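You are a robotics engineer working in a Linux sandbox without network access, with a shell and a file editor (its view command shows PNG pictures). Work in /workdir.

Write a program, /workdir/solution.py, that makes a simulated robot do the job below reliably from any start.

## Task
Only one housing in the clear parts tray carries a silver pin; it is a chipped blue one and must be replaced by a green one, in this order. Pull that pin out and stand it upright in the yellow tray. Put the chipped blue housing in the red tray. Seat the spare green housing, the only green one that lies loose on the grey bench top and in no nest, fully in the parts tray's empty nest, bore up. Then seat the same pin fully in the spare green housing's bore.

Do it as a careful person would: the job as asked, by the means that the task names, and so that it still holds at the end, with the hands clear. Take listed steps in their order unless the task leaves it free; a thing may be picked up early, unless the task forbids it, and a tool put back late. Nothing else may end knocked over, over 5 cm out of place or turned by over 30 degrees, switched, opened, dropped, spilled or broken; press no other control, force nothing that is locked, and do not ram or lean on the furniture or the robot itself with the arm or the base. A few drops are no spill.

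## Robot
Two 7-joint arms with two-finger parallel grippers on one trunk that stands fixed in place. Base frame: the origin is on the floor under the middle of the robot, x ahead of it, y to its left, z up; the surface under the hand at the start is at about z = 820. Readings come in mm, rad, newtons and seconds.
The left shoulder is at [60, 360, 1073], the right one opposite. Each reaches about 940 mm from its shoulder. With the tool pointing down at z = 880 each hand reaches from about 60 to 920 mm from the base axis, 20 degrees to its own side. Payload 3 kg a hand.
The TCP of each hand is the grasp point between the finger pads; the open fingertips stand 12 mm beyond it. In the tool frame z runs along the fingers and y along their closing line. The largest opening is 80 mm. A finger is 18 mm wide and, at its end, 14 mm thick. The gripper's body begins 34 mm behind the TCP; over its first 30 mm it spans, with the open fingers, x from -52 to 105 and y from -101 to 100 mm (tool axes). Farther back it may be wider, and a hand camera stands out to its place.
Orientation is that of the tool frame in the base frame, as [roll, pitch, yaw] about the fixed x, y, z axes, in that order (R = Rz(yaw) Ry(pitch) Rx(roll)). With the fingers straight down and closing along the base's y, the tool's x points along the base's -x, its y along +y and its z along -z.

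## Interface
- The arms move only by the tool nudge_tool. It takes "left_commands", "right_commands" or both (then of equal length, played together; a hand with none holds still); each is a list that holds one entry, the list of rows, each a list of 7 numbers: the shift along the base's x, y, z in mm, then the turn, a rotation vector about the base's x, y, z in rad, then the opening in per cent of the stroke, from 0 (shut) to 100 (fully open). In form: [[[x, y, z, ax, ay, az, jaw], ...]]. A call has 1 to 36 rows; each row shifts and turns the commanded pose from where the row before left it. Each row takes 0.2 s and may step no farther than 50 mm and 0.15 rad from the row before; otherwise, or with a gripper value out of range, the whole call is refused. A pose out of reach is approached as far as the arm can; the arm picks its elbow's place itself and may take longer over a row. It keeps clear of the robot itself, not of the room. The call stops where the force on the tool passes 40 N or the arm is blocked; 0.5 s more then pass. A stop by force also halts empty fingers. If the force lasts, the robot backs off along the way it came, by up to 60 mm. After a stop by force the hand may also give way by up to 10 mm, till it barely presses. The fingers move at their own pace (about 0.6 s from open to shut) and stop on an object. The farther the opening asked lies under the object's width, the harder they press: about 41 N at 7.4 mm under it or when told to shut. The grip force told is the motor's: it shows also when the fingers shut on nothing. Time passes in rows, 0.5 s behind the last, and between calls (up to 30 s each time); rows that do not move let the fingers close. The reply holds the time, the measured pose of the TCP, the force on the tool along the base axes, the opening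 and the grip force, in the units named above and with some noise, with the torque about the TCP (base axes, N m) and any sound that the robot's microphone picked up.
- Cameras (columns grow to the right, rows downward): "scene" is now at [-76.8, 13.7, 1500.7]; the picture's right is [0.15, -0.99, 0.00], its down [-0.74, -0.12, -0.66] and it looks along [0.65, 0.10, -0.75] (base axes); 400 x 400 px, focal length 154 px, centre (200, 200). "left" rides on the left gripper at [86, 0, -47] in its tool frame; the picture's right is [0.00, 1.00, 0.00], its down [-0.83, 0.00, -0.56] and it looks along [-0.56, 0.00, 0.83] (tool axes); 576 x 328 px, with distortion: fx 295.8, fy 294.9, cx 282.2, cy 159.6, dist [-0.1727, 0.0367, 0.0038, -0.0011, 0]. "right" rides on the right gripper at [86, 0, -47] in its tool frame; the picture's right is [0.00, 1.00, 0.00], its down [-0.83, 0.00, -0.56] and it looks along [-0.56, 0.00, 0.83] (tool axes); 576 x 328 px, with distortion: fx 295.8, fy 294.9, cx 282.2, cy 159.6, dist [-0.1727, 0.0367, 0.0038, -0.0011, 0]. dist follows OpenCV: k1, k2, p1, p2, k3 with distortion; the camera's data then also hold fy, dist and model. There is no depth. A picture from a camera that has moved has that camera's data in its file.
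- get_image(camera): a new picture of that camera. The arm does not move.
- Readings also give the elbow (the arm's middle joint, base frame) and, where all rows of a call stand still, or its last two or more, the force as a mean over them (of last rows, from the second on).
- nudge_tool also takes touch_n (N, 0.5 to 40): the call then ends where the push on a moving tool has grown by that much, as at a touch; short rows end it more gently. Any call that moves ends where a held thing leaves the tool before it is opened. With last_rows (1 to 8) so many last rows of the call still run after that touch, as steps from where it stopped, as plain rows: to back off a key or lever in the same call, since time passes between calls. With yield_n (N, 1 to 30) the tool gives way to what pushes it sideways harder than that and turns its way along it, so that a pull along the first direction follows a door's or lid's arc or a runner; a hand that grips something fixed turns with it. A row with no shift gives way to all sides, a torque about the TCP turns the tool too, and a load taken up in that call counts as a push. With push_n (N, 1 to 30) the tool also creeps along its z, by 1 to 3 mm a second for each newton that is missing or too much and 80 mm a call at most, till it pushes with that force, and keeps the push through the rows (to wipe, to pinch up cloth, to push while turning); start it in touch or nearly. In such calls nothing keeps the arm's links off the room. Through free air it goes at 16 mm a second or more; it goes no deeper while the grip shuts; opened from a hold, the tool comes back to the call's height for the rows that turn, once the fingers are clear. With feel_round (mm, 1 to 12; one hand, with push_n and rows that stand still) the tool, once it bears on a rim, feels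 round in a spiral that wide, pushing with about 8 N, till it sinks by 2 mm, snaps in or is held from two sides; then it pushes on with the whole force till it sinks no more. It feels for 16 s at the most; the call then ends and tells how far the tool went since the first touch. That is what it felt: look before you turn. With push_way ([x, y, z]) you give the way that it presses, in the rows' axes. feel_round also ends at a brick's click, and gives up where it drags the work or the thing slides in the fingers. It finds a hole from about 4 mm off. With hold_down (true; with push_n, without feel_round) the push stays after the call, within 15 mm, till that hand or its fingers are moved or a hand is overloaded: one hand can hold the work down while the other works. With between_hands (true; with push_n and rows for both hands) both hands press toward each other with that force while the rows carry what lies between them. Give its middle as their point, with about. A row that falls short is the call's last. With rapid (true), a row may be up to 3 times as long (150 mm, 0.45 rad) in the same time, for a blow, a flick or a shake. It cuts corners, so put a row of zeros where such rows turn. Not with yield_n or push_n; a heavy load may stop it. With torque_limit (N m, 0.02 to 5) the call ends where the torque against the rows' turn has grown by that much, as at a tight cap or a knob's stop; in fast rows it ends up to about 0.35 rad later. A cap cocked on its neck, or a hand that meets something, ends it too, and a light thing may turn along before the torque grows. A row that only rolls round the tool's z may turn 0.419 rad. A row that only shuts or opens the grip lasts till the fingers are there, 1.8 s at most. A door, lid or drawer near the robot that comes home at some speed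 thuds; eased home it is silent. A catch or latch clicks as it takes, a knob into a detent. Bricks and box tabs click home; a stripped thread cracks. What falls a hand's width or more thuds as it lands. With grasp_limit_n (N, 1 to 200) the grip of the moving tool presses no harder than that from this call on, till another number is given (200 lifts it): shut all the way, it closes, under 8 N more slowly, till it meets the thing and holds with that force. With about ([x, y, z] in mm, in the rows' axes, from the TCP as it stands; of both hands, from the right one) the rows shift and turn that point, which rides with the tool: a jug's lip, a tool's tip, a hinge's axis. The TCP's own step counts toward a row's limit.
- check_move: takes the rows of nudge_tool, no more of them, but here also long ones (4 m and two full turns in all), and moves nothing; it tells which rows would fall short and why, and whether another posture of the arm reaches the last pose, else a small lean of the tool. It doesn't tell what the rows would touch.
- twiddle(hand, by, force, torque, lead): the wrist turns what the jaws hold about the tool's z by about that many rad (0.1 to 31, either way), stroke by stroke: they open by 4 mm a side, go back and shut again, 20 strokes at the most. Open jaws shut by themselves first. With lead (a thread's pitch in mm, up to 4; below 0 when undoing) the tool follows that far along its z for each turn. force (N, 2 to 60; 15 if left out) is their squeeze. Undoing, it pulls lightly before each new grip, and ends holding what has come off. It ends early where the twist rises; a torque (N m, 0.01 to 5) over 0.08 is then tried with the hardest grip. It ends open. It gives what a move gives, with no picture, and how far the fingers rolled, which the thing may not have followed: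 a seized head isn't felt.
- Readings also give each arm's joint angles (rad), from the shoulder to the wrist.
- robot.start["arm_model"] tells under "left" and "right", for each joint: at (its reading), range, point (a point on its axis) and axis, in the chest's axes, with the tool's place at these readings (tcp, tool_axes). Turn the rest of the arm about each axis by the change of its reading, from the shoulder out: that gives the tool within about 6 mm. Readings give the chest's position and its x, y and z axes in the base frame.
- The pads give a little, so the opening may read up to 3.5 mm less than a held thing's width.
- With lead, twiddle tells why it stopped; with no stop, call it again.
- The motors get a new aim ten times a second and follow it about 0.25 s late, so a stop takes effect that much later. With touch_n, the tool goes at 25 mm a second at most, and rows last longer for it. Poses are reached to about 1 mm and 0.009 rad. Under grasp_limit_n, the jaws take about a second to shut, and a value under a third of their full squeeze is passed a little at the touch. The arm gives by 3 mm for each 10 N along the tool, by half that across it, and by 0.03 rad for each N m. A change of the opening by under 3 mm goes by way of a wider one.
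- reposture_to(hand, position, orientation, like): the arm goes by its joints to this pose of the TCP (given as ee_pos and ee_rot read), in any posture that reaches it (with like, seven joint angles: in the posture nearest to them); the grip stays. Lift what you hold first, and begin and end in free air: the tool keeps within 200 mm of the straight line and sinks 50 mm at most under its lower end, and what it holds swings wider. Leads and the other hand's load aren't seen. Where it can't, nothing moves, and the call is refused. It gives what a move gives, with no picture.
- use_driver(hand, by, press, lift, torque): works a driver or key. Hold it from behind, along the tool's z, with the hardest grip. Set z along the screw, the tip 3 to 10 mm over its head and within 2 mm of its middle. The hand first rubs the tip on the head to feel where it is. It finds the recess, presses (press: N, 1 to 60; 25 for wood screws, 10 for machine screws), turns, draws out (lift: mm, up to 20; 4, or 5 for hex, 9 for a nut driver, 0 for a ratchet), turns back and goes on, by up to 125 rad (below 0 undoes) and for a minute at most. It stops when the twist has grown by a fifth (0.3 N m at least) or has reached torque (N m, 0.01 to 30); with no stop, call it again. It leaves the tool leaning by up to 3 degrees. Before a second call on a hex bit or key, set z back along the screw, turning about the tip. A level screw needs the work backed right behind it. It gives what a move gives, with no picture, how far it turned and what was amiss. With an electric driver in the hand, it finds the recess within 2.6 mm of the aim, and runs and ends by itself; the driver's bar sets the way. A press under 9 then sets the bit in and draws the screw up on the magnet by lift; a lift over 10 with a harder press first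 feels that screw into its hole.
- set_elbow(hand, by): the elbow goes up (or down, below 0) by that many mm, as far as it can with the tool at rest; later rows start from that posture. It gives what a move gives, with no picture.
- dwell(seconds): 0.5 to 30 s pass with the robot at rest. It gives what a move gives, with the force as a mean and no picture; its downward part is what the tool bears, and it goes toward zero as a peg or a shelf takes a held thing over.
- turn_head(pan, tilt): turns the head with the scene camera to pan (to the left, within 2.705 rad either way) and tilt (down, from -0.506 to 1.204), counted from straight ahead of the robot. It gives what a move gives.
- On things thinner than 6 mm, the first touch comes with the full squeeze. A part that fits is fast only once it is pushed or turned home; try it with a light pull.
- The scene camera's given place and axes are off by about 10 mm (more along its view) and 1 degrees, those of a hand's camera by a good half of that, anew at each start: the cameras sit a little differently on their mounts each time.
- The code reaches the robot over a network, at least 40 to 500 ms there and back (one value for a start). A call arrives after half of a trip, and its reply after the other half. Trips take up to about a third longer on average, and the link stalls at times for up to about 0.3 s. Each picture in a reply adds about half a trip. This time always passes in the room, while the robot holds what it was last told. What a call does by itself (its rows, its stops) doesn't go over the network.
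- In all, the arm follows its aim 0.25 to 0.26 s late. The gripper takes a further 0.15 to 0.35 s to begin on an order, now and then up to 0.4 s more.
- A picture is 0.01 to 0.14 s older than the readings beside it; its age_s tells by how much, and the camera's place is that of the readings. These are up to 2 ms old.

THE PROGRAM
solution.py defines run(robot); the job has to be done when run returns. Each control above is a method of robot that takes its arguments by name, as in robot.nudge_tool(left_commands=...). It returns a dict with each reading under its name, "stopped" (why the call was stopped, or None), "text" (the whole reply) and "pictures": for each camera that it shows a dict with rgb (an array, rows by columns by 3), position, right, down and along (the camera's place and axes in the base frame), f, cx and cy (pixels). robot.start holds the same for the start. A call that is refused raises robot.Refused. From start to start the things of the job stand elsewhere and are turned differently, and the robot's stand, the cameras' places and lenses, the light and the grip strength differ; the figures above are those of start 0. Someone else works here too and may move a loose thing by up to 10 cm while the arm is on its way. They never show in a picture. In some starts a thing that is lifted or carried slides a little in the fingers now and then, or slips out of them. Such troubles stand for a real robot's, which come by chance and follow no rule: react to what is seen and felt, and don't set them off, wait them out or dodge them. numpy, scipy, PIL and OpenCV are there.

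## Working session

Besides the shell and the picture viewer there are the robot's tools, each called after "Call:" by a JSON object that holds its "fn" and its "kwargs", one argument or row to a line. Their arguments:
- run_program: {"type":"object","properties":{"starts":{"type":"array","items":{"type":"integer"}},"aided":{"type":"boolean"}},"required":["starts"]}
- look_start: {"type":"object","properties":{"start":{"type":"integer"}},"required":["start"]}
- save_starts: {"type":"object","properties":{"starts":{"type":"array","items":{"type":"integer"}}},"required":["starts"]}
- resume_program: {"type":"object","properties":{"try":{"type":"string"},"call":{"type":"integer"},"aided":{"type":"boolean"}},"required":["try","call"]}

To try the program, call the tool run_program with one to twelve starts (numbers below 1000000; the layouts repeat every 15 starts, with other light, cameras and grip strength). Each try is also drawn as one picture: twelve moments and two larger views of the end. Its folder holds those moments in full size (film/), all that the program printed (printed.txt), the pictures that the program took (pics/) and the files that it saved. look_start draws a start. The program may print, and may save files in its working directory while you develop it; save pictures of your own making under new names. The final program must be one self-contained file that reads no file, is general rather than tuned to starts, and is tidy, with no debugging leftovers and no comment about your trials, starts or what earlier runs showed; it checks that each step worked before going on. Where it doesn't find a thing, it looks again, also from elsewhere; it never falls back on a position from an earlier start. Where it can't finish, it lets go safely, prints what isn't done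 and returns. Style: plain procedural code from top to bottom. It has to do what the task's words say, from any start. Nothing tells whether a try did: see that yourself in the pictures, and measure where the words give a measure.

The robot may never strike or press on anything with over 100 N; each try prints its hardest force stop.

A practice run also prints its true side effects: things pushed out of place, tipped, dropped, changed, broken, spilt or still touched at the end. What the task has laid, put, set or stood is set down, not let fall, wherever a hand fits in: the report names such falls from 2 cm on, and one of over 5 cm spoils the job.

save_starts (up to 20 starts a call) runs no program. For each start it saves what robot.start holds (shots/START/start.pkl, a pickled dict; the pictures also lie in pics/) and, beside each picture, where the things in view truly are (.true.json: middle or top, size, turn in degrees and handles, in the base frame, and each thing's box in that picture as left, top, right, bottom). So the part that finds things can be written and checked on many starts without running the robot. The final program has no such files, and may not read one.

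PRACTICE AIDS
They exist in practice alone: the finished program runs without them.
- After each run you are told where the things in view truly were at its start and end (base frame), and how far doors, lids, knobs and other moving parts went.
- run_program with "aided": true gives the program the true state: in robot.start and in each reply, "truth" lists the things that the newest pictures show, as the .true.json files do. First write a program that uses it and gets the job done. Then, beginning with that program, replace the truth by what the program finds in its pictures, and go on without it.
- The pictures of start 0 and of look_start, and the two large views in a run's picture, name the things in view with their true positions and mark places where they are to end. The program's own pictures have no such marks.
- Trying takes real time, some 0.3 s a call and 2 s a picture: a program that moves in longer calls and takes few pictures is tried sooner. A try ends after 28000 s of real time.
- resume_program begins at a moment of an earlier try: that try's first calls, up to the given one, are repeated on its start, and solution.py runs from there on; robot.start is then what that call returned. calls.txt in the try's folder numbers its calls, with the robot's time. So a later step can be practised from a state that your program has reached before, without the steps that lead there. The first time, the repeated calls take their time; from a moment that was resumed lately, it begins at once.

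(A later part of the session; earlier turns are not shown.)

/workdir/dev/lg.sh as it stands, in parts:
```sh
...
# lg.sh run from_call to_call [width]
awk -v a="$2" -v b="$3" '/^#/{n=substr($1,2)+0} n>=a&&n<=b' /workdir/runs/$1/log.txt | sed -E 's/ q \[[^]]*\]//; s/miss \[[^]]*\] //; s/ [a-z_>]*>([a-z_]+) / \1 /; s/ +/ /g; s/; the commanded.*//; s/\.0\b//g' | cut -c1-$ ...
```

Call:
{"fn": "run_program", "kwargs": {
  "starts": [31,32,33,34,35,36,37,38,39,40,41,42],
  "aided": true
}}

```text
start 31: the program ran to its end; ended at 223 s after 135 calls; force stops 0; side effects: none; picture: runs/015_start31/film.png
truly, at the start (base frame, mm): short aluminium pin middle [871.0, 79.0, 911.0], turned -90.0 degrees; hold tray top [590.0, 95.0, 822.0], turned -90.0 degrees; chipped bearing housing middle [871.0, 79.0, 898.0], turned -90.0 degrees; reject tray middle [590.0, -185.0, 837.0], turned -90.0 degrees; spare bearing housing middle [350.0, 176.0, 830.0], turned -42.0 degrees; middle left green nest top [871.0, 79.0, 887.0], turned -90.0 degrees; bore top [350.0, 176.0, 820.0], turned -22.0 degrees; beacon switch middle [555.0, 322.0, 880.0], turned to 90.0 degrees (shut 0.0, open 90.0); recipe dial middle [555.0, 267.0, 880.0], turned to -45.0 degrees (shut -45.0, open 45.0); camera switch middle [555.0, 375.0, 880.0], turned to 90.0 degrees (shut 0.0, open 90.0); inspect button middle [555.0, 212.0, 880.0], slid to -0.0 (shut 0.0, open 4.0); bearing housing middle [772.0, -186.0, 898.0], turned -91.0 degrees; bearing housing middle [772.0, -81.0, 897.0], turned -90.0 degrees; bearing housing middle [772.0, -268.0, 898.0], turned -90.0 degrees; aluminium pin middle [637.0, -299.0, 853.0], turned -90.0 degrees; bearing housing middle [772.0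, -1.0, 897.0], turned -90.0 degrees
truly, at the end (base frame, mm): short aluminium pin middle [871.0, 77.0, 911.0], turned -91.0 degrees; hold tray top [590.0, 95.0, 822.0], turned -90.0 degrees; chipped bearing housing middle [588.0, -186.0, 835.0], turned -122.0 degrees; reject tray middle [590.0, -185.0, 837.0], turned -90.0 degrees; spare bearing housing middle [871.0, 77.0, 897.0], turned -90.0 degrees; middle left green nest top [871.0, 79.0, 887.0], turned -90.0 degrees; bore top [871.0, 77.0, 887.0], turned -70.0 degrees; camera data plug middle [540.0, -533.0, 877.0], turned 90.0 degrees; laptop power plug middle [540.0, -447.0, 865.0], turned 90.0 degrees; aluminium pin middle [585.0, -351.0, 853.0], turned -90.0 degrees; aluminium pin middle [533.0, -299.0, 853.0], turned -90.0 degrees; pin block middle [585.0, -325.0, 832.0], turned 0.0 degrees; laptop middle [719.0, -767.0, 973.0], turned -122.0 degrees; aluminium pin middle [637.0, -299.0, 853.0], turned -90.0 degrees
truly, parts that move: beacon switch turns from 0 (shut) to 90 (open) degrees: 90 at the start, 90 to 90 on the way, 90 at the end; recipe dial turns from -45 (shut) to 45 (open) degrees: -45 at the start, -45 to -45 on the way, -45 at the end; camera switch turns from 0 (shut) to 90 (open) degrees: 90 at the start, 90 to 90 on the way, 90 at the end; inspect button slides from 0 (shut) to 4 (open) mm: -0 at the start, -0 to -0 on the way, -0 at the end
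121 seating the spare housing in the nest: the spare housing is no longer where it was
223 The job is done.

start 32: the program ran to its end; ended at 180 s after 118 calls; force stops 0; side effects: none; picture: runs/015_start32/film.png
truly, at the start (base frame, mm): short aluminium pin middle [871.0, 129.0, 911.0], turned -90.0 degrees; hold tray top [590.0, 145.0, 822.0], turned -90.0 degrees; chipped bearing housing middle [871.0, 129.0, 898.0], turned -90.0 degrees; reject tray middle [590.0, -135.0, 837.0], turned -90.0 degrees; spare bearing housing middle [378.0, 95.0, 830.0], turned -67.0 degrees; middle left green nest top [871.0, 129.0, 887.0], turned -90.0 degrees; bore top [378.0, 95.0, 820.0], turned -47.0 degrees; recipe dial middle [555.0, 317.0, 880.0], turned to -45.0 degrees (shut -45.0, open 45.0); beacon switch middle [555.0, 372.0, 880.0], turned to 90.0 degrees (shut 0.0, open 90.0); inspect button middle [555.0, 262.0, 880.0], slid to -0.0 (shut 0.0, open 4.0); camera switch middle [555.0, 425.0, 880.0], turned to 90.0 degrees (shut 0.0, open 90.0); aluminium pin middle [533.0, -249.0, 853.0], turned -90.0 degrees; pass tray middle [590.0, 5.0, 837.0], turned -90.0 degrees; aluminium pin middle [637.0, -249.0, 853.0], turned -90.0 degrees; aluminium pin middle [585.0, -301.0, 853.0], turned -90.0 degrees; pin block middle [585.0, -275.0, 832.0], turned 0.0 degrees
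truly, at the end (base frame, mm): short aluminium pin middle [872.0, 129.0, 911.0], turned -90.0 degrees; hold tray top [590.0, 145.0, 822.0], turned -90.0 degrees; chipped bearing housing middle [589.0, -134.0, 835.0], turned -124.0 degrees; reject tray middle [590.0, -135.0, 837.0], turned -90.0 degrees; spare bearing housing middle [872.0, 129.0, 897.0], turned -90.0 degrees; middle left green nest top [871.0, 129.0, 887.0], turned -90.0 degrees; bore top [872.0, 129.0, 887.0], turned -70.0 degrees; camera data plug middle [540.0, -483.0, 877.0], turned 90.0 degrees; laptop power plug middle [540.0, -397.0, 865.0], turned 90.0 degrees; laptop middle [719.0, -717.0, 973.0], turned -122.0 degrees; aluminium pin middle [585.0, -301.0, 853.0], turned -90.0 degrees; aluminium pin middle [533.0, -249.0, 853.0], turned -90.0 degrees; pin block middle [585.0, -275.0, 832.0], turned 0.0 degrees
truly, parts that move: recipe dial turns from -45 (shut) to 45 (open) degrees: -45 at the start, -45 to -45 on the way, -45 at the end; beacon switch turns from 0 (shut) to 90 (open) degrees: 90 at the start, 90 to 90 on the way, 90 at the end; inspect button slides from 0 (shut) to 4 (open) mm: -0 at the start, -0 to -0 on the way, -0 at the end; camera switch turns from 0 (shut) to 90 (open) degrees: 90 at the start, 90 to 90 on the way, 90 at the end
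180 The job is done.

start 33: the program ran to its end; ended at 218 s after 126 calls; force stops 0; side effects: none; picture: runs/015_start33/film.png
truly, at the start (base frame, mm): short aluminium pin middle [871.0, -71.0, 911.0], turned -90.0 degrees; hold tray top [400.0, 3.0, 822.0], turned -164.0 degrees; chipped bearing housing middle [871.0, -71.0, 898.0], turned -90.0 degrees; reject tray middle [590.0, -335.0, 837.0], turned -90.0 degrees; spare bearing housing middle [350.0, -228.0, 830.0], turned -118.0 degrees; middle left green nest top [871.0, -71.0, 887.0], turned -90.0 degrees; bore top [350.0, -228.0, 820.0], turned -98.0 degrees; recipe dial middle [555.0, 117.0, 880.0], turned to -45.0 degrees (shut -45.0, open 45.0); inspect button middle [555.0, 62.0, 880.0], slid to -0.0 (shut 0.0, open 4.0); beacon switch middle [555.0, 172.0, 880.0], turned to 90.0 degrees (shut 0.0, open 90.0); aluminium pin middle [533.0, -449.0, 853.0], turned -90.0 degrees; camera switch middle [555.0, 225.0, 880.0], turned to 90.0 degrees (shut 0.0, open 90.0); aluminium pin middle [585.0, -501.0, 853.0], turned -90.0 degrees; pin block middle [585.0, -475.0, 832.0], turned 0.0 degrees; aluminium pin middle [637.0, -449.0, 853.0], turned -90.0 degrees; laptop power plug middle [540.0, -597.0, 865.0], turned 90.0 degrees
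truly, at the end (base frame, mm): short aluminium pin middle [871.0, -68.0, 911.0], turned -93.0 degrees; hold tray top [400.0, 3.0, 822.0], turned -164.0 degrees; chipped bearing housing middle [590.0, -334.0, 835.0], turned -160.0 degrees; reject tray middle [590.0, -335.0, 837.0], turned -90.0 degrees; spare bearing housing middle [871.0, -69.0, 897.0], turned 90.0 degrees; middle left green nest top [871.0, -71.0, 887.0], turned -90.0 degrees; bore top [871.0, -69.0, 887.0], turned 110.0 degrees; laptop power plug middle [540.0, -597.0, 865.0], turned 90.0 degrees; camera data plug middle [540.0, -683.0, 877.0], turned 90.0 degrees; aluminium pin middle [533.0, -449.0, 853.0], turned -90.0 degrees; aluminium pin middle [585.0, -501.0, 853.0], turned -90.0 degrees; pin block middle [585.0, -475.0, 832.0], turned 0.0 degrees; aluminium pin middle [637.0, -449.0, 853.0], turned -90.0 degrees; camera switch middle [555.0, 225.0, 880.0], turned to 90.0 degrees (shut 0.0, open 90.0); bearing housing middle [772.0, -498.0, 898.0], turned -90.0 degrees
truly, parts that move: recipe dial turns from -45 (shut) to 45 (open) degrees: -45 at the start, -45 to -45 on the way, -45 at the end; inspect button slides from 0 (shut) to 4 (open) mm: -0 at the start, -0 to -0 on the way, -0 at the end; beacon switch turns from 0 (shut) to 90 (open) degrees: 90 at the start, 90 to 90 on the way, 90 at the end; camera switch turns from 0 (shut) to 90 (open) degrees: 90 at the start, 90 to 90 on the way, 90 at the end
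148 seating the spare housing in the nest: it found no way there; nothing moved
148 seating the spare housing in the nest: it found no way there; nothing moved
218 The job is done.

start 34: the program ran to its end; ended at 251 s after 146 calls; force stops 0; side effects: none; picture: runs/015_start34/film.png
truly, at the start (base frame, mm): short aluminium pin middle [871.0, 129.0, 911.0], turned -90.0 degrees; hold tray top [590.0, 145.0, 822.0], turned -90.0 degrees; chipped bearing housing middle [871.0, 129.0, 898.0], turned -90.0 degrees; reject tray middle [590.0, -135.0, 837.0], turned -90.0 degrees; spare bearing housing middle [302.0, -97.0, 830.0], turned -77.0 degrees; middle left green nest top [871.0, 129.0, 887.0], turned -90.0 degrees; bore top [302.0, -97.0, 820.0], turned -57.0 degrees; inspect button middle [555.0, 262.0, 880.0], slid to -0.0 (shut 0.0, open 4.0); recipe dial middle [555.0, 317.0, 880.0], turned to -45.0 degrees (shut -45.0, open 45.0); beacon switch middle [555.0, 372.0, 880.0], turned to 90.0 degrees (shut 0.0, open 90.0); aluminium pin middle [533.0, -249.0, 853.0], turned -90.0 degrees; aluminium pin middle [585.0, -301.0, 853.0], turned -90.0 degrees; aluminium pin middle [637.0, -249.0, 853.0], turned -90.0 degrees; camera switch middle [555.0, 425.0, 880.0], turned to 90.0 degrees (shut 0.0, open 90.0); pin block middle [585.0, -275.0, 832.0], turned 0.0 degrees; laptop power plug middle [540.0, -397.0, 865.0], turned 90.0 degrees
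truly, at the end (base frame, mm): short aluminium pin middle [873.0, 129.0, 911.0], turned -91.0 degrees; hold tray top [590.0, 145.0, 822.0], turned -90.0 degrees; chipped bearing housing middle [591.0, -134.0, 835.0], turned -127.0 degrees; reject tray middle [590.0, -135.0, 837.0], turned -90.0 degrees; spare bearing housing middle [872.0, 129.0, 897.0], turned -90.0 degrees; middle left green nest top [871.0, 129.0, 887.0], turned -90.0 degrees; bore top [872.0, 129.0, 887.0], turned -70.0 degrees; camera data plug middle [540.0, -483.0, 877.0], turned 90.0 degrees; camera switch middle [555.0, 425.0, 880.0], turned to 90.0 degrees (shut 0.0, open 90.0); laptop power plug middle [540.0, -397.0, 865.0], turned 90.0 degrees; beacon switch middle [555.0, 372.0, 880.0], turned to 90.0 degrees (shut 0.0, open 90.0); recipe dial middle [555.0, 317.0, 880.0], turned to -45.0 degrees (shut -45.0, open 45.0); laptop middle [719.0, -717.0, 973.0], turned -122.0 degrees; inspect button middle [555.0, 262.0, 880.0], slid to -0.0 (shut 0.0, open 4.0); aluminium pin middle [585.0, -301.0, 853.0], turned -90.0 degrees; aluminium pin middle [533.0, -249.0, 853.0], turned -90.0 degrees
truly, parts that move: inspect button slides from 0 (shut) to 4 (open) mm: -0 at the start, -0 to -0 on the way, -0 at the end; recipe dial turns from -45 (shut) to 45 (open) degrees: -45 at the start, -45 to -45 on the way, -45 at the end; beacon switch turns from 0 (shut) to 90 (open) degrees: 90 at the start, 90 to 90 on the way, 90 at the end; camera switch turns from 0 (shut) to 90 (open) degrees: 90 at the start, 90 to 90 on the way, 90 at the end
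143 seating the spare housing in the nest: the spare housing slipped out of the fingers
250 The job is done.

start 35: the program ran to its end; ended at 196 s after 128 calls; force stops 0; side effects: none; picture: runs/015_start35/film.png
truly, at the start (base frame, mm): short aluminium pin middle [871.0, 129.0, 911.0], turned -90.0 degrees; hold tray top [395.0, 208.0, 822.0], turned -44.0 degrees; chipped bearing housing middle [871.0, 129.0, 898.0], turned -90.0 degrees; reject tray middle [590.0, -135.0, 837.0], turned -90.0 degrees; spare bearing housing middle [438.0, -27.0, 830.0], turned 84.0 degrees; middle left green nest top [871.0, 129.0, 887.0], turned -90.0 degrees; bore top [438.0, -27.0, 820.0], turned 104.0 degrees; inspect button middle [555.0, 262.0, 880.0], slid to -0.0 (shut 0.0, open 4.0); recipe dial middle [555.0, 317.0, 880.0], turned to -45.0 degrees (shut -45.0, open 45.0); beacon switch middle [555.0, 372.0, 880.0], turned to 90.0 degrees (shut 0.0, open 90.0); aluminium pin middle [533.0, -249.0, 853.0], turned -90.0 degrees; camera switch middle [555.0, 425.0, 880.0], turned to 90.0 degrees (shut 0.0, open 90.0); aluminium pin middle [637.0, -249.0, 853.0], turned -90.0 degrees; aluminium pin middle [585.0, -301.0, 853.0], turned -90.0 degrees; bearing housing middle [772.0, -136.0, 898.0], turned -91.0 degrees; pin block middle [585.0, -275.0, 832.0], turned 0.0 degrees
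truly, at the end (base frame, mm): short aluminium pin middle [871.0, 130.0, 911.0], turned -87.0 degrees; hold tray top [395.0, 208.0, 822.0], turned -44.0 degrees; chipped bearing housing middle [591.0, -135.0, 835.0], turned -125.0 degrees; reject tray middle [590.0, -135.0, 837.0], turned -90.0 degrees; spare bearing housing middle [872.0, 130.0, 897.0], turned 90.0 degrees; middle left green nest top [871.0, 129.0, 887.0], turned -90.0 degrees; bore top [872.0, 130.0, 887.0], turned 110.0 degrees; camera data plug middle [540.0, -483.0, 877.0], turned 90.0 degrees; camera switch middle [555.0, 425.0, 880.0], turned to 90.0 degrees (shut 0.0, open 90.0); laptop power plug middle [540.0, -397.0, 865.0], turned 90.0 degrees; laptop middle [719.0, -717.0, 973.0], turned -122.0 degrees; aluminium pin middle [585.0, -301.0, 853.0], turned -90.0 degrees; aluminium pin middle [533.0, -249.0, 853.0], turned -90.0 degrees; pin block middle [585.0, -275.0, 832.0], turned 0.0 degrees; hold tray middle [395.0, 208.0, 837.0], turned -44.0 degrees
truly, parts that move: inspect button slides from 0 (shut) to 4 (open) mm: -0 at the start, -0 to -0 on the way, -0 at the end; recipe dial turns from -45 (shut) to 45 (open) degrees: -45 at the start, -45 to -45 on the way, -45 at the end; beacon switch turns from 0 (shut) to 90 (open) degrees: 90 at the start, 90 to 90 on the way, 90 at the end; camera switch turns from 0 (shut) to 90 (open) degrees: 90 at the start, 90 to 90 on the way, 90 at the end
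131 seating the spare housing in the nest: it found no way there; nothing moved
132 seating the spare housing in the nest: it found no way there; nothing moved
196 The job is done.

start 36: the program ran to its end; ended at 250 s after 137 calls; force stops 0; side effects: none; picture: runs/015_start36/film.png
truly, at the start (base frame, mm): short aluminium pin middle [871.0, 129.0, 911.0], turned -90.0 degrees; hold tray top [590.0, 145.0, 822.0], turned -90.0 degrees; chipped bearing housing middle [871.0, 129.0, 898.0], turned -90.0 degrees; reject tray middle [616.0, -139.0, 837.0], turned -88.0 degrees; spare bearing housing middle [374.0, 155.0, 830.0], turned -51.0 degrees; middle left green nest top [871.0, 129.0, 887.0], turned -90.0 degrees; bore top [374.0, 155.0, 820.0], turned -31.0 degrees; recipe dial middle [555.0, 317.0, 880.0], turned to -45.0 degrees (shut -45.0, open 45.0); inspect button middle [555.0, 262.0, 880.0], slid to -0.0 (shut 0.0, open 4.0); beacon switch middle [555.0, 372.0, 880.0], turned to 90.0 degrees (shut 0.0, open 90.0); camera switch middle [555.0, 425.0, 880.0], turned to 90.0 degrees (shut 0.0, open 90.0); hold tray middle [590.0, 145.0, 837.0], turned -90.0 degrees; aluminium pin middle [533.0, -249.0, 853.0], turned -90.0 degrees; bearing housing middle [772.0, -136.0, 898.0], turned -91.0 degrees; aluminium pin middle [637.0, -249.0, 853.0], turned -90.0 degrees; bearing housing middle [772.0, -31.0, 897.0], turned -90.0 degrees
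truly, at the end (base frame, mm): short aluminium pin middle [873.0, 128.0, 911.0], turned -90.0 degrees; hold tray top [590.0, 145.0, 822.0], turned -90.0 degrees; chipped bearing housing middle [618.0, -139.0, 835.0], turned -127.0 degrees; reject tray middle [616.0, -139.0, 837.0], turned -88.0 degrees; spare bearing housing middle [873.0, 127.0, 897.0], turned -90.0 degrees; middle left green nest top [871.0, 129.0, 887.0], turned -90.0 degrees; bore top [873.0, 127.0, 887.0], turned -70.0 degrees; camera data plug middle [540.0, -483.0, 877.0], turned 90.0 degrees; camera switch middle [555.0, 425.0, 880.0], turned to 90.0 degrees (shut 0.0, open 90.0); laptop power plug middle [540.0, -397.0, 865.0], turned 90.0 degrees; recipe dial middle [555.0, 317.0, 880.0], turned to -45.0 degrees (shut -45.0, open 45.0); laptop middle [719.0, -717.0, 973.0], turned -122.0 degrees; inspect button middle [555.0, 262.0, 880.0], slid to -0.0 (shut 0.0, open 4.0); aluminium pin middle [585.0, -301.0, 853.0], turned -90.0 degrees; aluminium pin middle [533.0, -249.0, 853.0], turned -90.0 degrees; pin block middle [585.0, -275.0, 832.0], turned 0.0 degrees
truly, parts that move: recipe dial turns from -45 (shut) to 45 (open) degrees: -45 at the start, -45 to -45 on the way, -45 at the end; inspect button slides from 0 (shut) to 4 (open) mm: -0 at the start, -0 to -0 on the way, -0 at the end; beacon switch turns from 0 (shut) to 90 (open) degrees: 90 at the start, 90 to 90 on the way, 90 at the end; camera switch turns from 0 (shut) to 90 (open) degrees: 90 at the start, 90 to 90 on the way, 90 at the end
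132 seating the spare housing in the nest: the spare housing is no longer where it was
250 The job is done.

start 37: the program ran to its end; ended at 214 s after 124 calls; force stops 0; side effects: none; picture: runs/015_start37/film.png
truly, at the start (base frame, mm): short aluminium pin middle [871.0, 129.0, 911.0], turned -90.0 degrees; hold tray top [590.0, 145.0, 822.0], turned -90.0 degrees; chipped bearing housing middle [871.0, 129.0, 898.0], turned -90.0 degrees; reject tray middle [590.0, -135.0, 837.0], turned -90.0 degrees; spare bearing housing middle [342.0, -19.0, 830.0], turned -51.0 degrees; middle left green nest top [871.0, 129.0, 887.0], turned -90.0 degrees; bore top [342.0, -19.0, 820.0], turned -31.0 degrees; aluminium pin middle [637.0, -249.0, 853.0], turned -90.0 degrees; bearing housing middle [772.0, -218.0, 898.0], turned -90.0 degrees; bearing housing middle [772.0, -136.0, 898.0], turned -91.0 degrees; aluminium pin middle [533.0, -249.0, 853.0], turned -90.0 degrees; aluminium pin middle [585.0, -301.0, 853.0], turned -90.0 degrees; bearing housing middle [772.0, -298.0, 898.0], turned -90.0 degrees; pin block middle [585.0, -275.0, 832.0], turned 0.0 degrees; bearing housing middle [772.0, -31.0, 897.0], turned -90.0 degrees; laptop power plug middle [540.0, -397.0, 865.0], turned 90.0 degrees
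truly, at the end (base frame, mm): short aluminium pin middle [870.0, 131.0, 911.0], turned -88.0 degrees; hold tray top [590.0, 145.0, 822.0], turned -90.0 degrees; chipped bearing housing middle [589.0, -135.0, 835.0], turned -124.0 degrees; reject tray middle [590.0, -135.0, 837.0], turned -90.0 degrees; spare bearing housing middle [871.0, 131.0, 897.0], turned -90.0 degrees; middle left green nest top [871.0, 129.0, 887.0], turned -90.0 degrees; bore top [871.0, 131.0, 887.0], turned -70.0 degrees; camera data plug middle [540.0, -483.0, 877.0], turned 90.0 degrees; camera switch middle [555.0, 425.0, 880.0], turned to 90.0 degrees (shut 0.0, open 90.0); laptop power plug middle [540.0, -397.0, 865.0], turned 90.0 degrees; beacon switch middle [555.0, 372.0, 880.0], turned to 90.0 degrees (shut 0.0, open 90.0); recipe dial middle [555.0, 317.0, 880.0], turned to -45.0 degrees (shut -45.0, open 45.0); laptop middle [719.0, -717.0, 973.0], turned -122.0 degrees; inspect button middle [555.0, 262.0, 880.0], slid to -0.0 (shut 0.0, open 4.0); aluminium pin middle [585.0, -301.0, 853.0], turned -90.0 degrees; aluminium pin middle [533.0, -249.0, 853.0], turned -90.0 degrees
truly, parts that move: inspect button slides from 0 (shut) to 4 (open) mm: -0 at the start, -0 to -0 on the way, -0 at the end; recipe dial turns from -45 (shut) to 45 (open) degrees: -45 at the start, -45 to -45 on the way, -45 at the end; beacon switch turns from 0 (shut) to 90 (open) degrees: 90 at the start, 90 to 90 on the way, 90 at the end; camera switch turns from 0 (shut) to 90 (open) degrees: 90 at the start, 90 to 90 on the way, 90 at the end
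131 seating the spare housing in the nest: it found no way there; nothing moved
214 The job is done.

start 38: the program ran to its end; ended at 187 s after 117 calls; force stops 0; side effects: none; picture: runs/015_start38/film.png
truly, at the start (base frame, mm): short aluminium pin middle [871.0, 179.0, 911.0], turned -90.0 degrees; hold tray top [590.0, 195.0, 822.0], turned -90.0 degrees; chipped bearing housing middle [871.0, 179.0, 898.0], turned -90.0 degrees; reject tray middle [590.0, -85.0, 837.0], turned -90.0 degrees; spare bearing housing middle [422.0, -103.0, 830.0], turned 7.0 degrees; middle left green nest top [871.0, 179.0, 887.0], turned -90.0 degrees; bore top [422.0, -103.0, 820.0], turned 27.0 degrees; inspect button middle [555.0, 312.0, 880.0], slid to -0.0 (shut 0.0, open 4.0); recipe dial middle [555.0, 367.0, 880.0], turned to -45.0 degrees (shut -45.0, open 45.0); beacon switch middle [555.0, 422.0, 880.0], turned to 90.0 degrees (shut 0.0, open 90.0); hold tray middle [590.0, 195.0, 837.0], turned -90.0 degrees; aluminium pin middle [533.0, -199.0, 853.0], turned -90.0 degrees; aluminium pin middle [585.0, -251.0, 853.0], turned -90.0 degrees; laptop power plug middle [540.0, -347.0, 865.0], turned 90.0 degrees; camera switch middle [555.0, 475.0, 880.0], turned to 90.0 degrees (shut 0.0, open 90.0); aluminium pin middle [637.0, -199.0, 853.0], turned -90.0 degrees
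truly, at the end (base frame, mm): short aluminium pin middle [871.0, 180.0, 911.0], turned -90.0 degrees; hold tray top [590.0, 195.0, 822.0], turned -90.0 degrees; chipped bearing housing middle [589.0, -84.0, 835.0], turned -127.0 degrees; reject tray middle [590.0, -85.0, 837.0], turned -90.0 degrees; spare bearing housing middle [871.0, 179.0, 897.0], turned -90.0 degrees; middle left green nest top [871.0, 179.0, 887.0], turned -90.0 degrees; bore top [871.0, 179.0, 887.0], turned -70.0 degrees; camera data plug middle [540.0, -433.0, 877.0], turned 90.0 degrees; laptop power plug middle [540.0, -347.0, 865.0], turned 90.0 degrees; laptop middle [719.0, -667.0, 973.0], turned -122.0 degrees; aluminium pin middle [585.0, -251.0, 853.0], turned -90.0 degrees
truly, parts that move: inspect button slides from 0 (shut) to 4 (open) mm: -0 at the start, -0 to -0 on the way, -0 at the end; recipe dial turns from -45 (shut) to 45 (open) degrees: -45 at the start, -45 to -45 on the way, -45 at the end; beacon switch turns from 0 (shut) to 90 (open) degrees: 90 at the start, 90 to 90 on the way, 90 at the end; camera switch turns from 0 (shut) to 90 (open) degrees: 90 at the start, 90 to 90 on the way, 90 at the end
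186 The job is done.

start 39: the program ran to its end; ended at 206 s after 122 calls; force stops 0; side effects: none; picture: runs/015_start39/film.png
truly, at the start (base frame, mm): short aluminium pin middle [871.0, 29.0, 911.0], turned -90.0 degrees; hold tray top [590.0, 45.0, 822.0], turned -90.0 degrees; chipped bearing housing middle [871.0, 29.0, 898.0], turned -90.0 degrees; reject tray middle [590.0, -235.0, 837.0], turned -90.0 degrees; spare bearing housing middle [246.0, 97.0, 830.0], turned 19.0 degrees; middle left green nest top [871.0, 29.0, 887.0], turned -90.0 degrees; bore top [246.0, 97.0, 820.0], turned 39.0 degrees; inspect button middle [555.0, 162.0, 880.0], slid to -0.0 (shut 0.0, open 4.0); recipe dial middle [555.0, 217.0, 880.0], turned to -45.0 degrees (shut -45.0, open 45.0); beacon switch middle [555.0, 272.0, 880.0], turned to 90.0 degrees (shut 0.0, open 90.0); aluminium pin middle [533.0, -349.0, 853.0], turned -90.0 degrees; camera switch middle [555.0, 325.0, 880.0], turned to 90.0 degrees (shut 0.0, open 90.0); pass tray middle [590.0, -95.0, 837.0], turned -90.0 degrees; aluminium pin middle [637.0, -349.0, 853.0], turned -90.0 degrees; bearing housing middle [772.0, -236.0, 898.0], turned -91.0 degrees; bearing housing middle [772.0, -131.0, 897.0], turned -90.0 degrees
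truly, at the end (base frame, mm): short aluminium pin middle [869.0, 31.0, 911.0], turned -91.0 degrees; hold tray top [590.0, 45.0, 822.0], turned -90.0 degrees; chipped bearing housing middle [590.0, -237.0, 835.0], turned -117.0 degrees; reject tray middle [590.0, -235.0, 837.0], turned -90.0 degrees; spare bearing housing middle [869.0, 31.0, 897.0], turned -90.0 degrees; middle left green nest top [871.0, 29.0, 887.0], turned -90.0 degrees; bore top [869.0, 31.0, 887.0], turned -70.0 degrees; camera data plug middle [540.0, -583.0, 877.0], turned 90.0 degrees; laptop power plug middle [540.0, -497.0, 865.0], turned 90.0 degrees; aluminium pin middle [585.0, -401.0, 853.0], turned -90.0 degrees; aluminium pin middle [533.0, -349.0, 853.0], turned -90.0 degrees; pin block middle [585.0, -375.0, 832.0], turned 0.0 degrees; aluminium pin middle [637.0, -349.0, 853.0], turned -90.0 degrees
truly, parts that move: inspect button slides from 0 (shut) to 4 (open) mm: -0 at the start, -0 to -0 on the way, -0 at the end; recipe dial turns from -45 (shut) to 45 (open) degrees: -45 at the start, -45 to -45 on the way, -45 at the end; beacon switch turns from 0 (shut) to 90 (open) degrees: 90 at the start, 90 to 90 on the way, 90 at the end; camera switch turns from 0 (shut) to 90 (open) degrees: 90 at the start, 90 to 90 on the way, 90 at the end
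206 The job is done.

start 40: the program ran to its end; ended at 219 s after 126 calls; force stops 0; side effects: none; picture: runs/015_start40/film.png
truly, at the start (base frame, mm): short aluminium pin middle [871.0, 129.0, 911.0], turned -90.0 degrees; hold tray top [590.0, 145.0, 822.0], turned -90.0 degrees; chipped bearing housing middle [871.0, 129.0, 898.0], turned -90.0 degrees; reject tray middle [590.0, -135.0, 837.0], turned -90.0 degrees; spare bearing housing middle [280.0, 219.0, 830.0], turned 127.0 degrees; middle left green nest top [871.0, 129.0, 887.0], turned -90.0 degrees; bore top [280.0, 219.0, 820.0], turned 147.0 degrees; beacon switch middle [555.0, 372.0, 880.0], turned to 90.0 degrees (shut 0.0, open 90.0); recipe dial middle [555.0, 317.0, 880.0], turned to -45.0 degrees (shut -45.0, open 45.0); camera switch middle [555.0, 425.0, 880.0], turned to 90.0 degrees (shut 0.0, open 90.0); inspect button middle [555.0, 262.0, 880.0], slid to -0.0 (shut 0.0, open 4.0); bearing housing middle [772.0, -136.0, 898.0], turned -91.0 degrees; bearing housing middle [772.0, -218.0, 898.0], turned -90.0 degrees; aluminium pin middle [637.0, -249.0, 853.0], turned -90.0 degrees; aluminium pin middle [533.0, -249.0, 853.0], turned -90.0 degrees; bearing housing middle [772.0, -298.0, 898.0], turned -90.0 degrees
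truly, at the end (base frame, mm): short aluminium pin middle [872.0, 131.0, 911.0], turned -90.0 degrees; hold tray top [590.0, 145.0, 822.0], turned -90.0 degrees; chipped bearing housing middle [588.0, -134.0, 835.0], turned -124.0 degrees; reject tray middle [590.0, -135.0, 837.0], turned -90.0 degrees; spare bearing housing middle [872.0, 131.0, 897.0], turned -90.0 degrees; middle left green nest top [871.0, 129.0, 887.0], turned -90.0 degrees; bore top [872.0, 131.0, 887.0], turned -70.0 degrees; camera data plug middle [540.0, -483.0, 877.0], turned 90.0 degrees; camera switch middle [555.0, 425.0, 880.0], turned to 90.0 degrees (shut 0.0, open 90.0); laptop power plug middle [540.0, -397.0, 865.0], turned 90.0 degrees; beacon switch middle [555.0, 372.0, 880.0], turned to 90.0 degrees (shut 0.0, open 90.0); recipe dial middle [555.0, 317.0, 880.0], turned to -45.0 degrees (shut -45.0, open 45.0); laptop middle [719.0, -717.0, 973.0], turned -122.0 degrees; aluminium pin middle [585.0, -301.0, 853.0], turned -90.0 degrees; aluminium pin middle [533.0, -249.0, 853.0], turned -90.0 degrees; pin block middle [585.0, -275.0, 832.0], turned 0.0 degrees
truly, parts that move: beacon switch turns from 0 (shut) to 90 (open) degrees: 90 at the start, 90 to 90 on the way, 90 at the end; recipe dial turns from -45 (shut) to 45 (open) degrees: -45 at the start, -45 to -45 on the way, -45 at the end; camera switch turns from 0 (shut) to 90 (open) degrees: 90 at the start, 90 to 90 on the way, 90 at the end; inspect button slides from 0 (shut) to 4 (open) mm: -0 at the start, -0 to -0 on the way, -0 at the end
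219 The job is done.

start 41: the program ran to its end; ended at 200 s after 128 calls; force stops 0; side effects: none; picture: runs/015_start41/film.png
truly, at the start (base frame, mm): short aluminium pin middle [871.0, 179.0, 911.0], turned -90.0 degrees; hold tray top [590.0, 195.0, 822.0], turned -90.0 degrees; chipped bearing housing middle [871.0, 179.0, 898.0], turned -90.0 degrees; reject tray middle [590.0, -85.0, 837.0], turned -90.0 degrees; spare bearing housing middle [339.0, -149.0, 830.0], turned 53.0 degrees; middle left green nest top [871.0, 179.0, 887.0], turned -90.0 degrees; bore top [339.0, -149.0, 820.0], turned 73.0 degrees; aluminium pin middle [533.0, -199.0, 853.0], turned -90.0 degrees; aluminium pin middle [585.0, -251.0, 853.0], turned -90.0 degrees; laptop power plug middle [540.0, -347.0, 865.0], turned 90.0 degrees; inspect button middle [555.0, 312.0, 880.0], slid to -0.0 (shut 0.0, open 4.0); aluminium pin middle [637.0, -199.0, 853.0], turned -90.0 degrees; pin block middle [585.0, -225.0, 832.0], turned 0.0 degrees; recipe dial middle [555.0, 367.0, 880.0], turned to -45.0 degrees (shut -45.0, open 45.0); camera data plug middle [540.0, -433.0, 877.0], turned 90.0 degrees; bearing housing middle [772.0, -248.0, 898.0], turned -90.0 degrees
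truly, at the end (base frame, mm): short aluminium pin middle [874.0, 181.0, 911.0], turned -90.0 degrees; hold tray top [590.0, 195.0, 822.0], turned -90.0 degrees; chipped bearing housing middle [588.0, -85.0, 835.0], turned -127.0 degrees; reject tray middle [590.0, -85.0, 837.0], turned -90.0 degrees; spare bearing housing middle [873.0, 181.0, 897.0], turned 90.0 degrees; middle left green nest top [871.0, 179.0, 887.0], turned -90.0 degrees; bore top [873.0, 181.0, 887.0], turned 110.0 degrees; camera data plug middle [540.0, -433.0, 877.0], turned 90.0 degrees; recipe dial middle [555.0, 367.0, 880.0], turned to -45.0 degrees (shut -45.0, open 45.0); laptop power plug middle [540.0, -347.0, 865.0], turned 90.0 degrees; inspect button middle [555.0, 312.0, 880.0], slid to -0.0 (shut 0.0, open 4.0); laptop middle [719.0, -667.0, 973.0], turned -122.0 degrees; aluminium pin middle [585.0, -251.0, 853.0], turned -90.0 degrees
truly, parts that move: inspect button slides from 0 (shut) to 4 (open) mm: -0 at the start, -0 to -0 on the way, -0 at the end; recipe dial turns from -45 (shut) to 45 (open) degrees: -45 at the start, -45 to -45 on the way, -45 at the end; beacon switch turns from 0 (shut) to 90 (open) degrees: 90 at the start, 90 to 90 on the way, 90 at the end; camera switch turns from 0 (shut) to 90 (open) degrees: 90 at the start, 90 to 90 on the way, 90 at the end
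127 seating the spare housing in the nest: it found no way there; nothing moved
200 The job is done.

start 42: the program ran to its end; ended at 215 s after 147 calls; force stops 0; side effects: none; picture: runs/015_start42/film.png
truly, at the start (base frame, mm): short aluminium pin middle [871.0, 179.0, 911.0], turned -90.0 degrees; hold tray top [590.0, 195.0, 822.0], turned -90.0 degrees; chipped bearing housing middle [871.0, 179.0, 898.0], turned -90.0 degrees; reject tray middle [590.0, -85.0, 837.0], turned -90.0 degrees; spare bearing housing middle [369.0, 63.0, 830.0], turned 113.0 degrees; middle left green nest top [871.0, 179.0, 887.0], turned -90.0 degrees; bore top [369.0, 63.0, 820.0], turned 133.0 degrees; inspect button middle [555.0, 312.0, 880.0], slid to -0.0 (shut 0.0, open 4.0); recipe dial middle [555.0, 367.0, 880.0], turned to -45.0 degrees (shut -45.0, open 45.0); beacon switch middle [555.0, 422.0, 880.0], turned to 90.0 degrees (shut 0.0, open 90.0); camera switch middle [555.0, 475.0, 880.0], turned to 90.0 degrees (shut 0.0, open 90.0); aluminium pin middle [533.0, -199.0, 853.0], turned -90.0 degrees; hold tray middle [590.0, 195.0, 837.0], turned -90.0 degrees; pass tray middle [590.0, 55.0, 837.0], turned -90.0 degrees; aluminium pin middle [585.0, -251.0, 853.0], turned -90.0 degrees; pin block middle [585.0, -225.0, 832.0], turned 0.0 degrees
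truly, at the end (base frame, mm): short aluminium pin middle [869.0, 177.0, 911.0], turned -90.0 degrees; hold tray top [590.0, 195.0, 822.0], turned -90.0 degrees; chipped bearing housing middle [588.0, -85.0, 835.0], turned -127.0 degrees; reject tray middle [590.0, -85.0, 837.0], turned -90.0 degrees; spare bearing housing middle [869.0, 177.0, 897.0], turned 90.0 degrees; middle left green nest top [871.0, 179.0, 887.0], turned -90.0 degrees; bore top [869.0, 177.0, 887.0], turned 110.0 degrees; camera data plug middle [540.0, -433.0, 877.0], turned 90.0 degrees; laptop power plug middle [540.0, -347.0, 865.0], turned 90.0 degrees; laptop middle [719.0, -667.0, 973.0], turned -122.0 degrees; aluminium pin middle [585.0, -251.0, 853.0], turned -90.0 degrees
truly, parts that move: inspect button slides from 0 (shut) to 4 (open) mm: -0 at the start, -0 to -0 on the way, -0 at the end; recipe dial turns from -45 (shut) to 45 (open) degrees: -45 at the start, -45 to -45 on the way, -45 at the end; beacon switch turns from 0 (shut) to 90 (open) degrees: 90 at the start, 90 to 90 on the way, 90 at the end; camera switch turns from 0 (shut) to 90 (open) degrees: 90 at the start, 90 to 90 on the way, 90 at the end
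185 seating the pin in the spare housing: the pin is not all the way in the bore
215 The job is done.
```

```bash
cd /workdir/dev; for s in 33 35 37 41; do echo == $s; grep -B2 -A3 "found no way" /workdir/runs/015_start$s/log.txt | sed -E 's/miss \[[^]]*\] //; s/ [a-z_>]*>([a-z_]+) / \1 /; s/ +/ /g; s/F \[[^]]*\]//' | cut -c1-170; done; echo; grep -B22 -A6 "not all the way" /workdir/runs/015_start42/log.txt | sed -E 's/ q \[[^]]*\]//; s/miss \[[^]]*\] //; s/ [a-z_>]*>([a-z_]+) / \1 /; s/ +/ /g' | cut -c1-190
```

```text
== 33
#74 145.4 look_down_on r 36 [ 509.8 -130.7 974.8] h-8.4 l29.0  w 39.8 q [ 2.2 0.9 -1.6 2.5 1.1 0.5 -3.2] 
#75 147.6 look_down_on r 8 [ 510.7 -131. 1080.4] h19.3 l29.0  w 39.8 q [ 2.6 0.6 -2.1 2.5 0.8 0.6 -3.6] 
PRINT seating the spare housing in the nest: it found no way there; nothing moved
#77 148.5 look_down_on r 1 [ 510.1 -129.7 1080.2] h19.9 l29.2  w 39.8 q [ 2.6 0.6 -2.1 2.5 0.8 0.5 -3.6] 
PRINT seating the spare housing in the nest: it found no way there; nothing moved
#79 149.4 look_down_on r 1 [ 510.6 -130.7 1078.9] h19.7 l29.0  w 39.8 q [ 2.6 0.6 -2.1 2.5 0.8 0.5 -3.6] 
#80 reposture_to 
#81 159.4 look_down_on r 17 [828.3 -83.8 986.9] h19.4 l28.8  w 39.1 q [ 0.3 0.7 0. 1.4 -0. 0.5 -3.1] 
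== 35
#75 128.8 shut_on l 4 [438.1 -27. 872.3] h-21.2 l29.4  w 39.6 q [-1.6 -0.4 2.3 2.5 -0.7 -0.1 -2. ] 
#76 131.2 look_down_on l 9 [ 510.1 66.8 1080.7] h-16.2 l28.6  w 39.6 q [-1.6 0.4 2.2 2.4 -0.8 0.6 -2.2] 
PRINT seating the spare housing in the nest: it found no way there; nothing moved
#78 132.0 look_down_on l 1 [ 510.4 68.6 1080.5] h-16.2 l29.1  w 39.6 q [-1.6 0.4 2.2 2.4 -0.8 0.6 -2.2] 
PRINT seating the spare housing in the nest: it found no way there; nothing moved
#80 132.8 look_down_on l 1 [ 510.2 69.4 1080.5] h-15.7 l29.1  w 39.6 q [-1.6 0.4 2.2 2.4 -0.8 0.6 -2.2] 
#81 reposture_to 
#82 141.5 look_down_on l 17 [827.3 141.8 989.3] h-15.7 l28.8  w 39.6 q [ 0.3 0.6 -0. 1.5 0.1 0.5 -3.2] 
== 37
#70 127.7 shut_on l 4 [341.9 -19.6 872. ] h23.1 l28.9  w 39.3 q [-1.3 -0.2 2.3 2.5 -0.7 0.5 -1.1] 
#71 130.6 look_down_on l 11 [ 510.7 68.1 1080.9] h-15.4 l29.1  w 39.3 q [-1.4 0.5 2. 2.4 -1. 0.7 -2.1] 
PRINT seating the spare housing in the nest: it found no way there; nothing moved
#73 131.8 look_down_on l 1 [ 511.9 70.5 1080.1] h-16.2 l29.0  w 39.3 q [-1.4 0.5 2. 2.4 -1. 0.7 -2.1] 
#74 reposture_to 
#75 140.1 look_down_on l 17 [828.1 141.8 986.8] h-16.0 l29.0  w 39.6 q [ 0.2 0.7 0.1 1.5 -0.1 0.5 -3.1] 
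== 41
#76 123.2 shut_on l 4 [ 339.2 -147.8 870.5] h-49.7 l28.7  w 39.6 q [-1.7 -0.4 2.8 2.4 0.2 -0.1 -3. ] 
#77 126.8 look_down_on l 15 [ 511.6 119.9 1081.2] h-12.5 l28.9  w 39.6 q [-1.7 0.5 2.2 2.5 -1. 0.7 -2.2] 
PRINT seating the spare housing in the nest: it found no way there; nothing moved
#79 127.7 look_down_on l 1 [ 511.9 118.1 1079.7] h-13.0 l29.0  w 39.6 q [-1.6 0.5 2.2 2.5 -1. 0.7 -2.2] 
#80 reposture_to 
#81 136.7 look_down_on l 17 [826.4 188.8 986.9] h-12.8 l29.0  w 39.6 q [ 0.2 0.6 0.1 1.6 -0. 0.4 -3.1] 

#104 163.2 settle l 1 [874.6 180.8 951.5] h-12.5 l28.7 F [-0.5, -0.4, 0.0] w 24.4 
#105 164.0 settle l 1 [872.8 178.7 951.6] h-12.4 l28.6 F [0.2, -0.3, -0.8] w 24.4 
#106 164.8 settle l 1 [874.1 179.3 951.6] h-12.8 l29.0 F [-0.5, -0.3, 0.0] w 24.4 
#107 PIC 37 look_in_hand short[873, 179, 936] y-91.0 t0 chipp[588, -85, 835] y-127.0 t0 spare[873, 179, 897] y90.0 t0
 fit pin x1 [873.3 179.9 913.2] yaw -62.3 tilt 0.4 q 0.89 [-19.4 0.2 33.4]
#108 165.8 settle l 1 [874.2 178.7 948.6] h-12.5 l28.6 F [0.8, 0.2, -0.8] w 24.4 
#109 166.6 settle l 1 [873.2 179.6 948.1] h-12.5 l28.6 F [-0.5, -0.2, -1.5] w 24.4 
#110 167.3 settle l 1 [873.8 178.5 948.3] h-12.7 l28.5 F [0.0, -0.1, -1.0] w 24.4 
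#111 168.1 settle l 1 [874.1 179.5 948.1] h-12.5 l28.6 F [0.7, 0.4, -0.5] w 24.4 
#112 169.3 press_down l 11 [874.2 179.3 946.1] h-12.5 l28.6 F [-0.7, 0.0, -0.4] w 24.4 3 (left hand): TOUCH; the commanded pose now 
#113 PIC 38 look_in_hand short[873, 179, 931] y-91.0 t0 chipp[588, -85, 835] y-127.0 t0 spare[873, 179, 897] y90.0 t0
 fit pin x1 [873.3 180.1 907.1] yaw -62.6 tilt 0.2 q 0.80 [-20. 0.1 33.9]
#114 179.0 lower l 2 [868.1 177.8 927.2] h-11.6 l30.1 F [0.4, 0.1, 1.4] w 24.4 2 (left hand): it sank and bears again, or is ['the left tool went since the first touch: [-5.9, -1.5, 0.4]']
#115 180.1 press_down l 3 [868.2 177.8 927.2] h-11.6 l30.1 F [0.9, 0.3, 0.9] w 24.4 3 (left hand): TOUCH; the commanded pose now 
#116 PIC 39 look_in_hand short[868, 178, 911] y-90.0 t2 chipp[588, -85, 835] y-127.0 t0 spare[869, 177, 898] y90.0 t2
 fit seated pin x1 [867. 177.8 885. ] yaw -61.4 tilt 1.9 q 0.53 [-22.5 0.3 35.9]
#117 181.7 set_jaw l 2 [868.2 177.8 927.1] h-11.5 l30.1 F [-0.2, 0.4, 0.7] w 46.2 
#118 183.1 let_go l 4 [868. 177. 966.6] h-11.6 l30.1 F [0.2, 0.1, -0.5] w 46.2 
#119 PIC 40 let_go short[869, 177, 911] y-90.0 t0 chipp[588, -85, 835] y-127.0 t0 spare[869, 177, 897] y90.0 t0
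#120 185.2 look_down_on l 7 [823.4 186.7 996.2] h-11.6 l28.9 F [1.1, -0.1, -0.6] w 46.2 
#121 PIC 41 look_down_on short[869, 177, 911] y-90.0 t0 chipp[588, -85, 835] y-127.0 t0 spare[869, 177, 897] y90.0 t0
 fit seated pin x2 [869.2 177.7 887.4] yaw -48.7 tilt 0.0 q 0.96 
PRINT seating the pin in the spare housing: the pin is not all the way in the bore
 grasp_heading -0.2216339178108114
#122 187.5 take_standing l 7 [868.8 175.9 967.4] h-12.6 l29.2 F [0.2, -0.5, -0.3] w 37.3 
#123 PIC 42 look_again short[869, 177, 911] y-90.0 t0 chipp[588, -85, 835] y-127.0 t0 spare[869, 177, 897] y90.0 t0
 fit seated pin x1 [868.9 177.8 887.4] yaw -57.2 tilt 0.0 q 0.88 
#124 188.5 settle l 1 [868.3 176.9 953.9] h-13.1 l29.1 F [-0.3, -0.6, 1.4] w 37.3 
#125 189.9 take_standing l 4 [869.2 179.2 932.8] h-12.5 l29.0 F [-0.3, -0.8, 0.0] w 37.3 
```

```bash
cd /workdir/runs; grep -c "since the first touch" 015_*/log.txt 011_*/log.txt | grep -v ":0"; grep -B30 "since the first touch" 015_start42/log.txt | grep -E "fit|PIC" | cut -c1-150; for s in 31 32 33 34 35 36 37 38 39 40 41; do grep -E "fit|PIC" 015_start$s/log.txt | tail -14 | grep -E -A1 "look_at_nest|look_in_hand" | grep -v "^--" | sed -E 's/.*PIC [0-9]+ [a-z_>]* //; s/chipp[^t]*t[0-9]+//; s/ +/ /g' | sed -n '1,2p;7,8p' | tr '\n' '|' | sed -E 's/yaw [-0-9.]+ //g; s/y-?[0-9.]+ //g' | cut -c1-230; echo; done
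```

```text
015_start33/log.txt:1
015_start36/log.txt:1
015_start37/log.txt:1
015_start39/log.txt:1
015_start40/log.txt:1
015_start41/log.txt:1
015_start42/log.txt:1
        fit pin x1 [590.8 196.  824. ] yaw -70.8 tilt 0.0 q 0.83 
#94   PIC 33 seat_pin_in_green>take_standing>look_again short[590, 196, 848] y-128.0 t0 chipp[588, -85, 835] y-127.0 t0 spare[873, 179, 897] y90.0 t0
        fit pin x1 [590.7 196.  824. ] yaw -99.1 tilt 0.0 q 0.59 
#100   PIC 34 seat_pin_in_green>look_at_nest>look_down_on short[829, 188, 971] y-91.0 t0 chipp[588, -85, 835] y-127.0 t0 spare[873, 179, 897] y90.0 t0
        fit green x1 [872.9 179.6 887.5] yaw 90.2 tilt 0.0 q 0.71 
#101   PIC 35 seat_pin_in_green>look_in_hand short[829, 188, 971] y-91.0 t0 chipp[588, -85, 835] y-127.0 t0 spare[873, 179, 897] y90.0 t0
        fit pin x1 [828.8 189.  945.5] yaw -62.0 tilt 0.9 q 0.96 [-21.8   0.2  35.7]
#103   PIC 36 seat_pin_in_green>lower>look_in_hand short[872, 179, 948] y-91.0 t1 chipp[588, -85, 835] y-127.0 t0 spare[873, 179, 897] y90.0 t0
        fit pin x1 [872.3 179.  926.1] yaw -62.0 tilt 0.8 q 0.95 [-19.1   0.2  33.1]
#107   PIC 37 seat_pin_in_green>lower>look_in_hand short[873, 179, 936] y-91.0 t0 chipp[588, -85, 835] y-127.0 t0 spare[873, 179, 897] y90.0 t0
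        fit pin x1 [873.3 179.9 913.2] yaw -62.3 tilt 0.4 q 0.89 [-19.4   0.2  33.4]
#113   PIC 38 seat_pin_in_green>lower>look_in_hand short[873, 179, 931] y-91.0 t0 chipp[588, -85, 835] y-127.0 t0 spare[873, 179, 897] y90.0 t0
        fit pin x1 [873.3 180.1 907.1] yaw -62.6 tilt 0.2 q 0.80 [-20.    0.1  33.9]
short[830, 92, 971] t0 spare[871, 77, 897] t0| fit green x1 [871.8 76.2 887.4] tilt 0.0 q 0.76 |short[871, 77, 936] t0 spare[871, 77, 897] t0| fit pin x1 [871.8 76.3 913.5] tilt 0.2 q 0.96 [-18.3 -0.1 34.9]|

short[829, 144, 972] t0 spare[871, 129, 897] t0| fit green x1 [870.1 129.3 886.5] tilt 0.0 q 0.73 |short[871, 130, 936] t0 spare[871, 129, 897] t0| fit pin x1 [870.2 129.7 911.9] tilt 1.1 q 0.96 [-18.7 -0.1 33.8]|

short[826, -85, 971] t0 spare[872, -71, 897] t0| fit pin x1 [825. -84.4 946. ] tilt 0.8 q 0.79 [-21. -0.2 35.2]|short[872, -72, 931] t1 spare[872, -71, 897] t0| fit pin x1 [871.4 -71.7 907. ] tilt 0.2 q 0.93 [-19.9 -0.1 34. ]|

short[830, 142, 970] t0 spare[872, 129, 897] t0| fit green x1 [871.5 128.2 886.6] tilt 0.0 q 0.74 |short[872, 130, 934] t0 spare[872, 129, 897] t0| fit pin x1 [871.5 129.1 910.8] tilt 0.1 q 0.91 [-19.1 -0. 35.9]|

short[825, 142, 970] t0 spare[871, 129, 897] t0| fit green x1 [870.7 129.5 886.8] tilt 0.0 q 0.73 |short[872, 129, 938] t1 spare[871, 129, 897] t0| fit pin x1 [871. 129.9 912.3] tilt 0.4 q 1.00 [-21.5 -0. 37.4]|

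short[827, 142, 971] t0 spare[870, 128, 897] t0| fit pin x1 [825.8 142.3 944.9] tilt 0.9 q 0.93 [-20.3 0.4 36.3]|short[871, 129, 931] t1 spare[871, 128, 897] t0| fit pin x1 [870.2 129.5 907.1] tilt 0.1 q 0.93 [-19.3 0.2 35.4]|

short[827, 142, 971] t0 spare[870, 129, 897] t0| fit pin x1 [824.6 142.4 943.2] tilt 0.8 q 0.94 [-22.3 0.2 37.1]|short[870, 129, 931] t0 spare[870, 129, 897] t0| fit pin x1 [869.3 130. 908.2] tilt 0.4 q 0.98 [-18.5 -0.1 33.3]|

short[828, 189, 971] t0 spare[871, 179, 897] t0| fit green x1 [871.8 179.9 886.9] tilt 0.0 q 0.65 |short[872, 179, 937] t1 spare[871, 179, 897] t0| fit pin x1 [872. 179.2 912.5] tilt 0.4 q 0.97 [-19.5 0.1 35.7]|

short[829, 46, 970] t0 spare[871, 28, 897] t0| fit pin x1 [828.3 46. 947.9] tilt 0.7 q 0.94 [-18.6 -0. 33.9]|short[870, 28, 931] t0 spare[870, 28, 897] t0| fit pin x1 [869.2 28.4 907.7] tilt 0.7 q 0.88 [-19.1 -0.1 34.5]|

short[829, 142, 970] t0 spare[871, 130, 897] t0| fit pin x1 [828.2 143.2 942.1] tilt 1.1 q 0.93 [-20.6 0.1 38.3]|short[870, 130, 931] t0 spare[871, 130, 897] t0| fit pin x1 [870.7 130.9 907.8] tilt 0.3 q 0.93 [-17. -0.1 34.8]|

short[827, 192, 971] t0 spare[871, 180, 897] t0| fit pin x1 [826.6 190.9 943.9] tilt 1.4 q 0.88 [-22.4 0.3 38. ]|short[872, 179, 930] t0 spare[871, 179, 897] t0| fit pin x1 [871.7 177.7 907.1] tilt 0.3 q 0.96 [-19.3 0.1 35. ]|
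```

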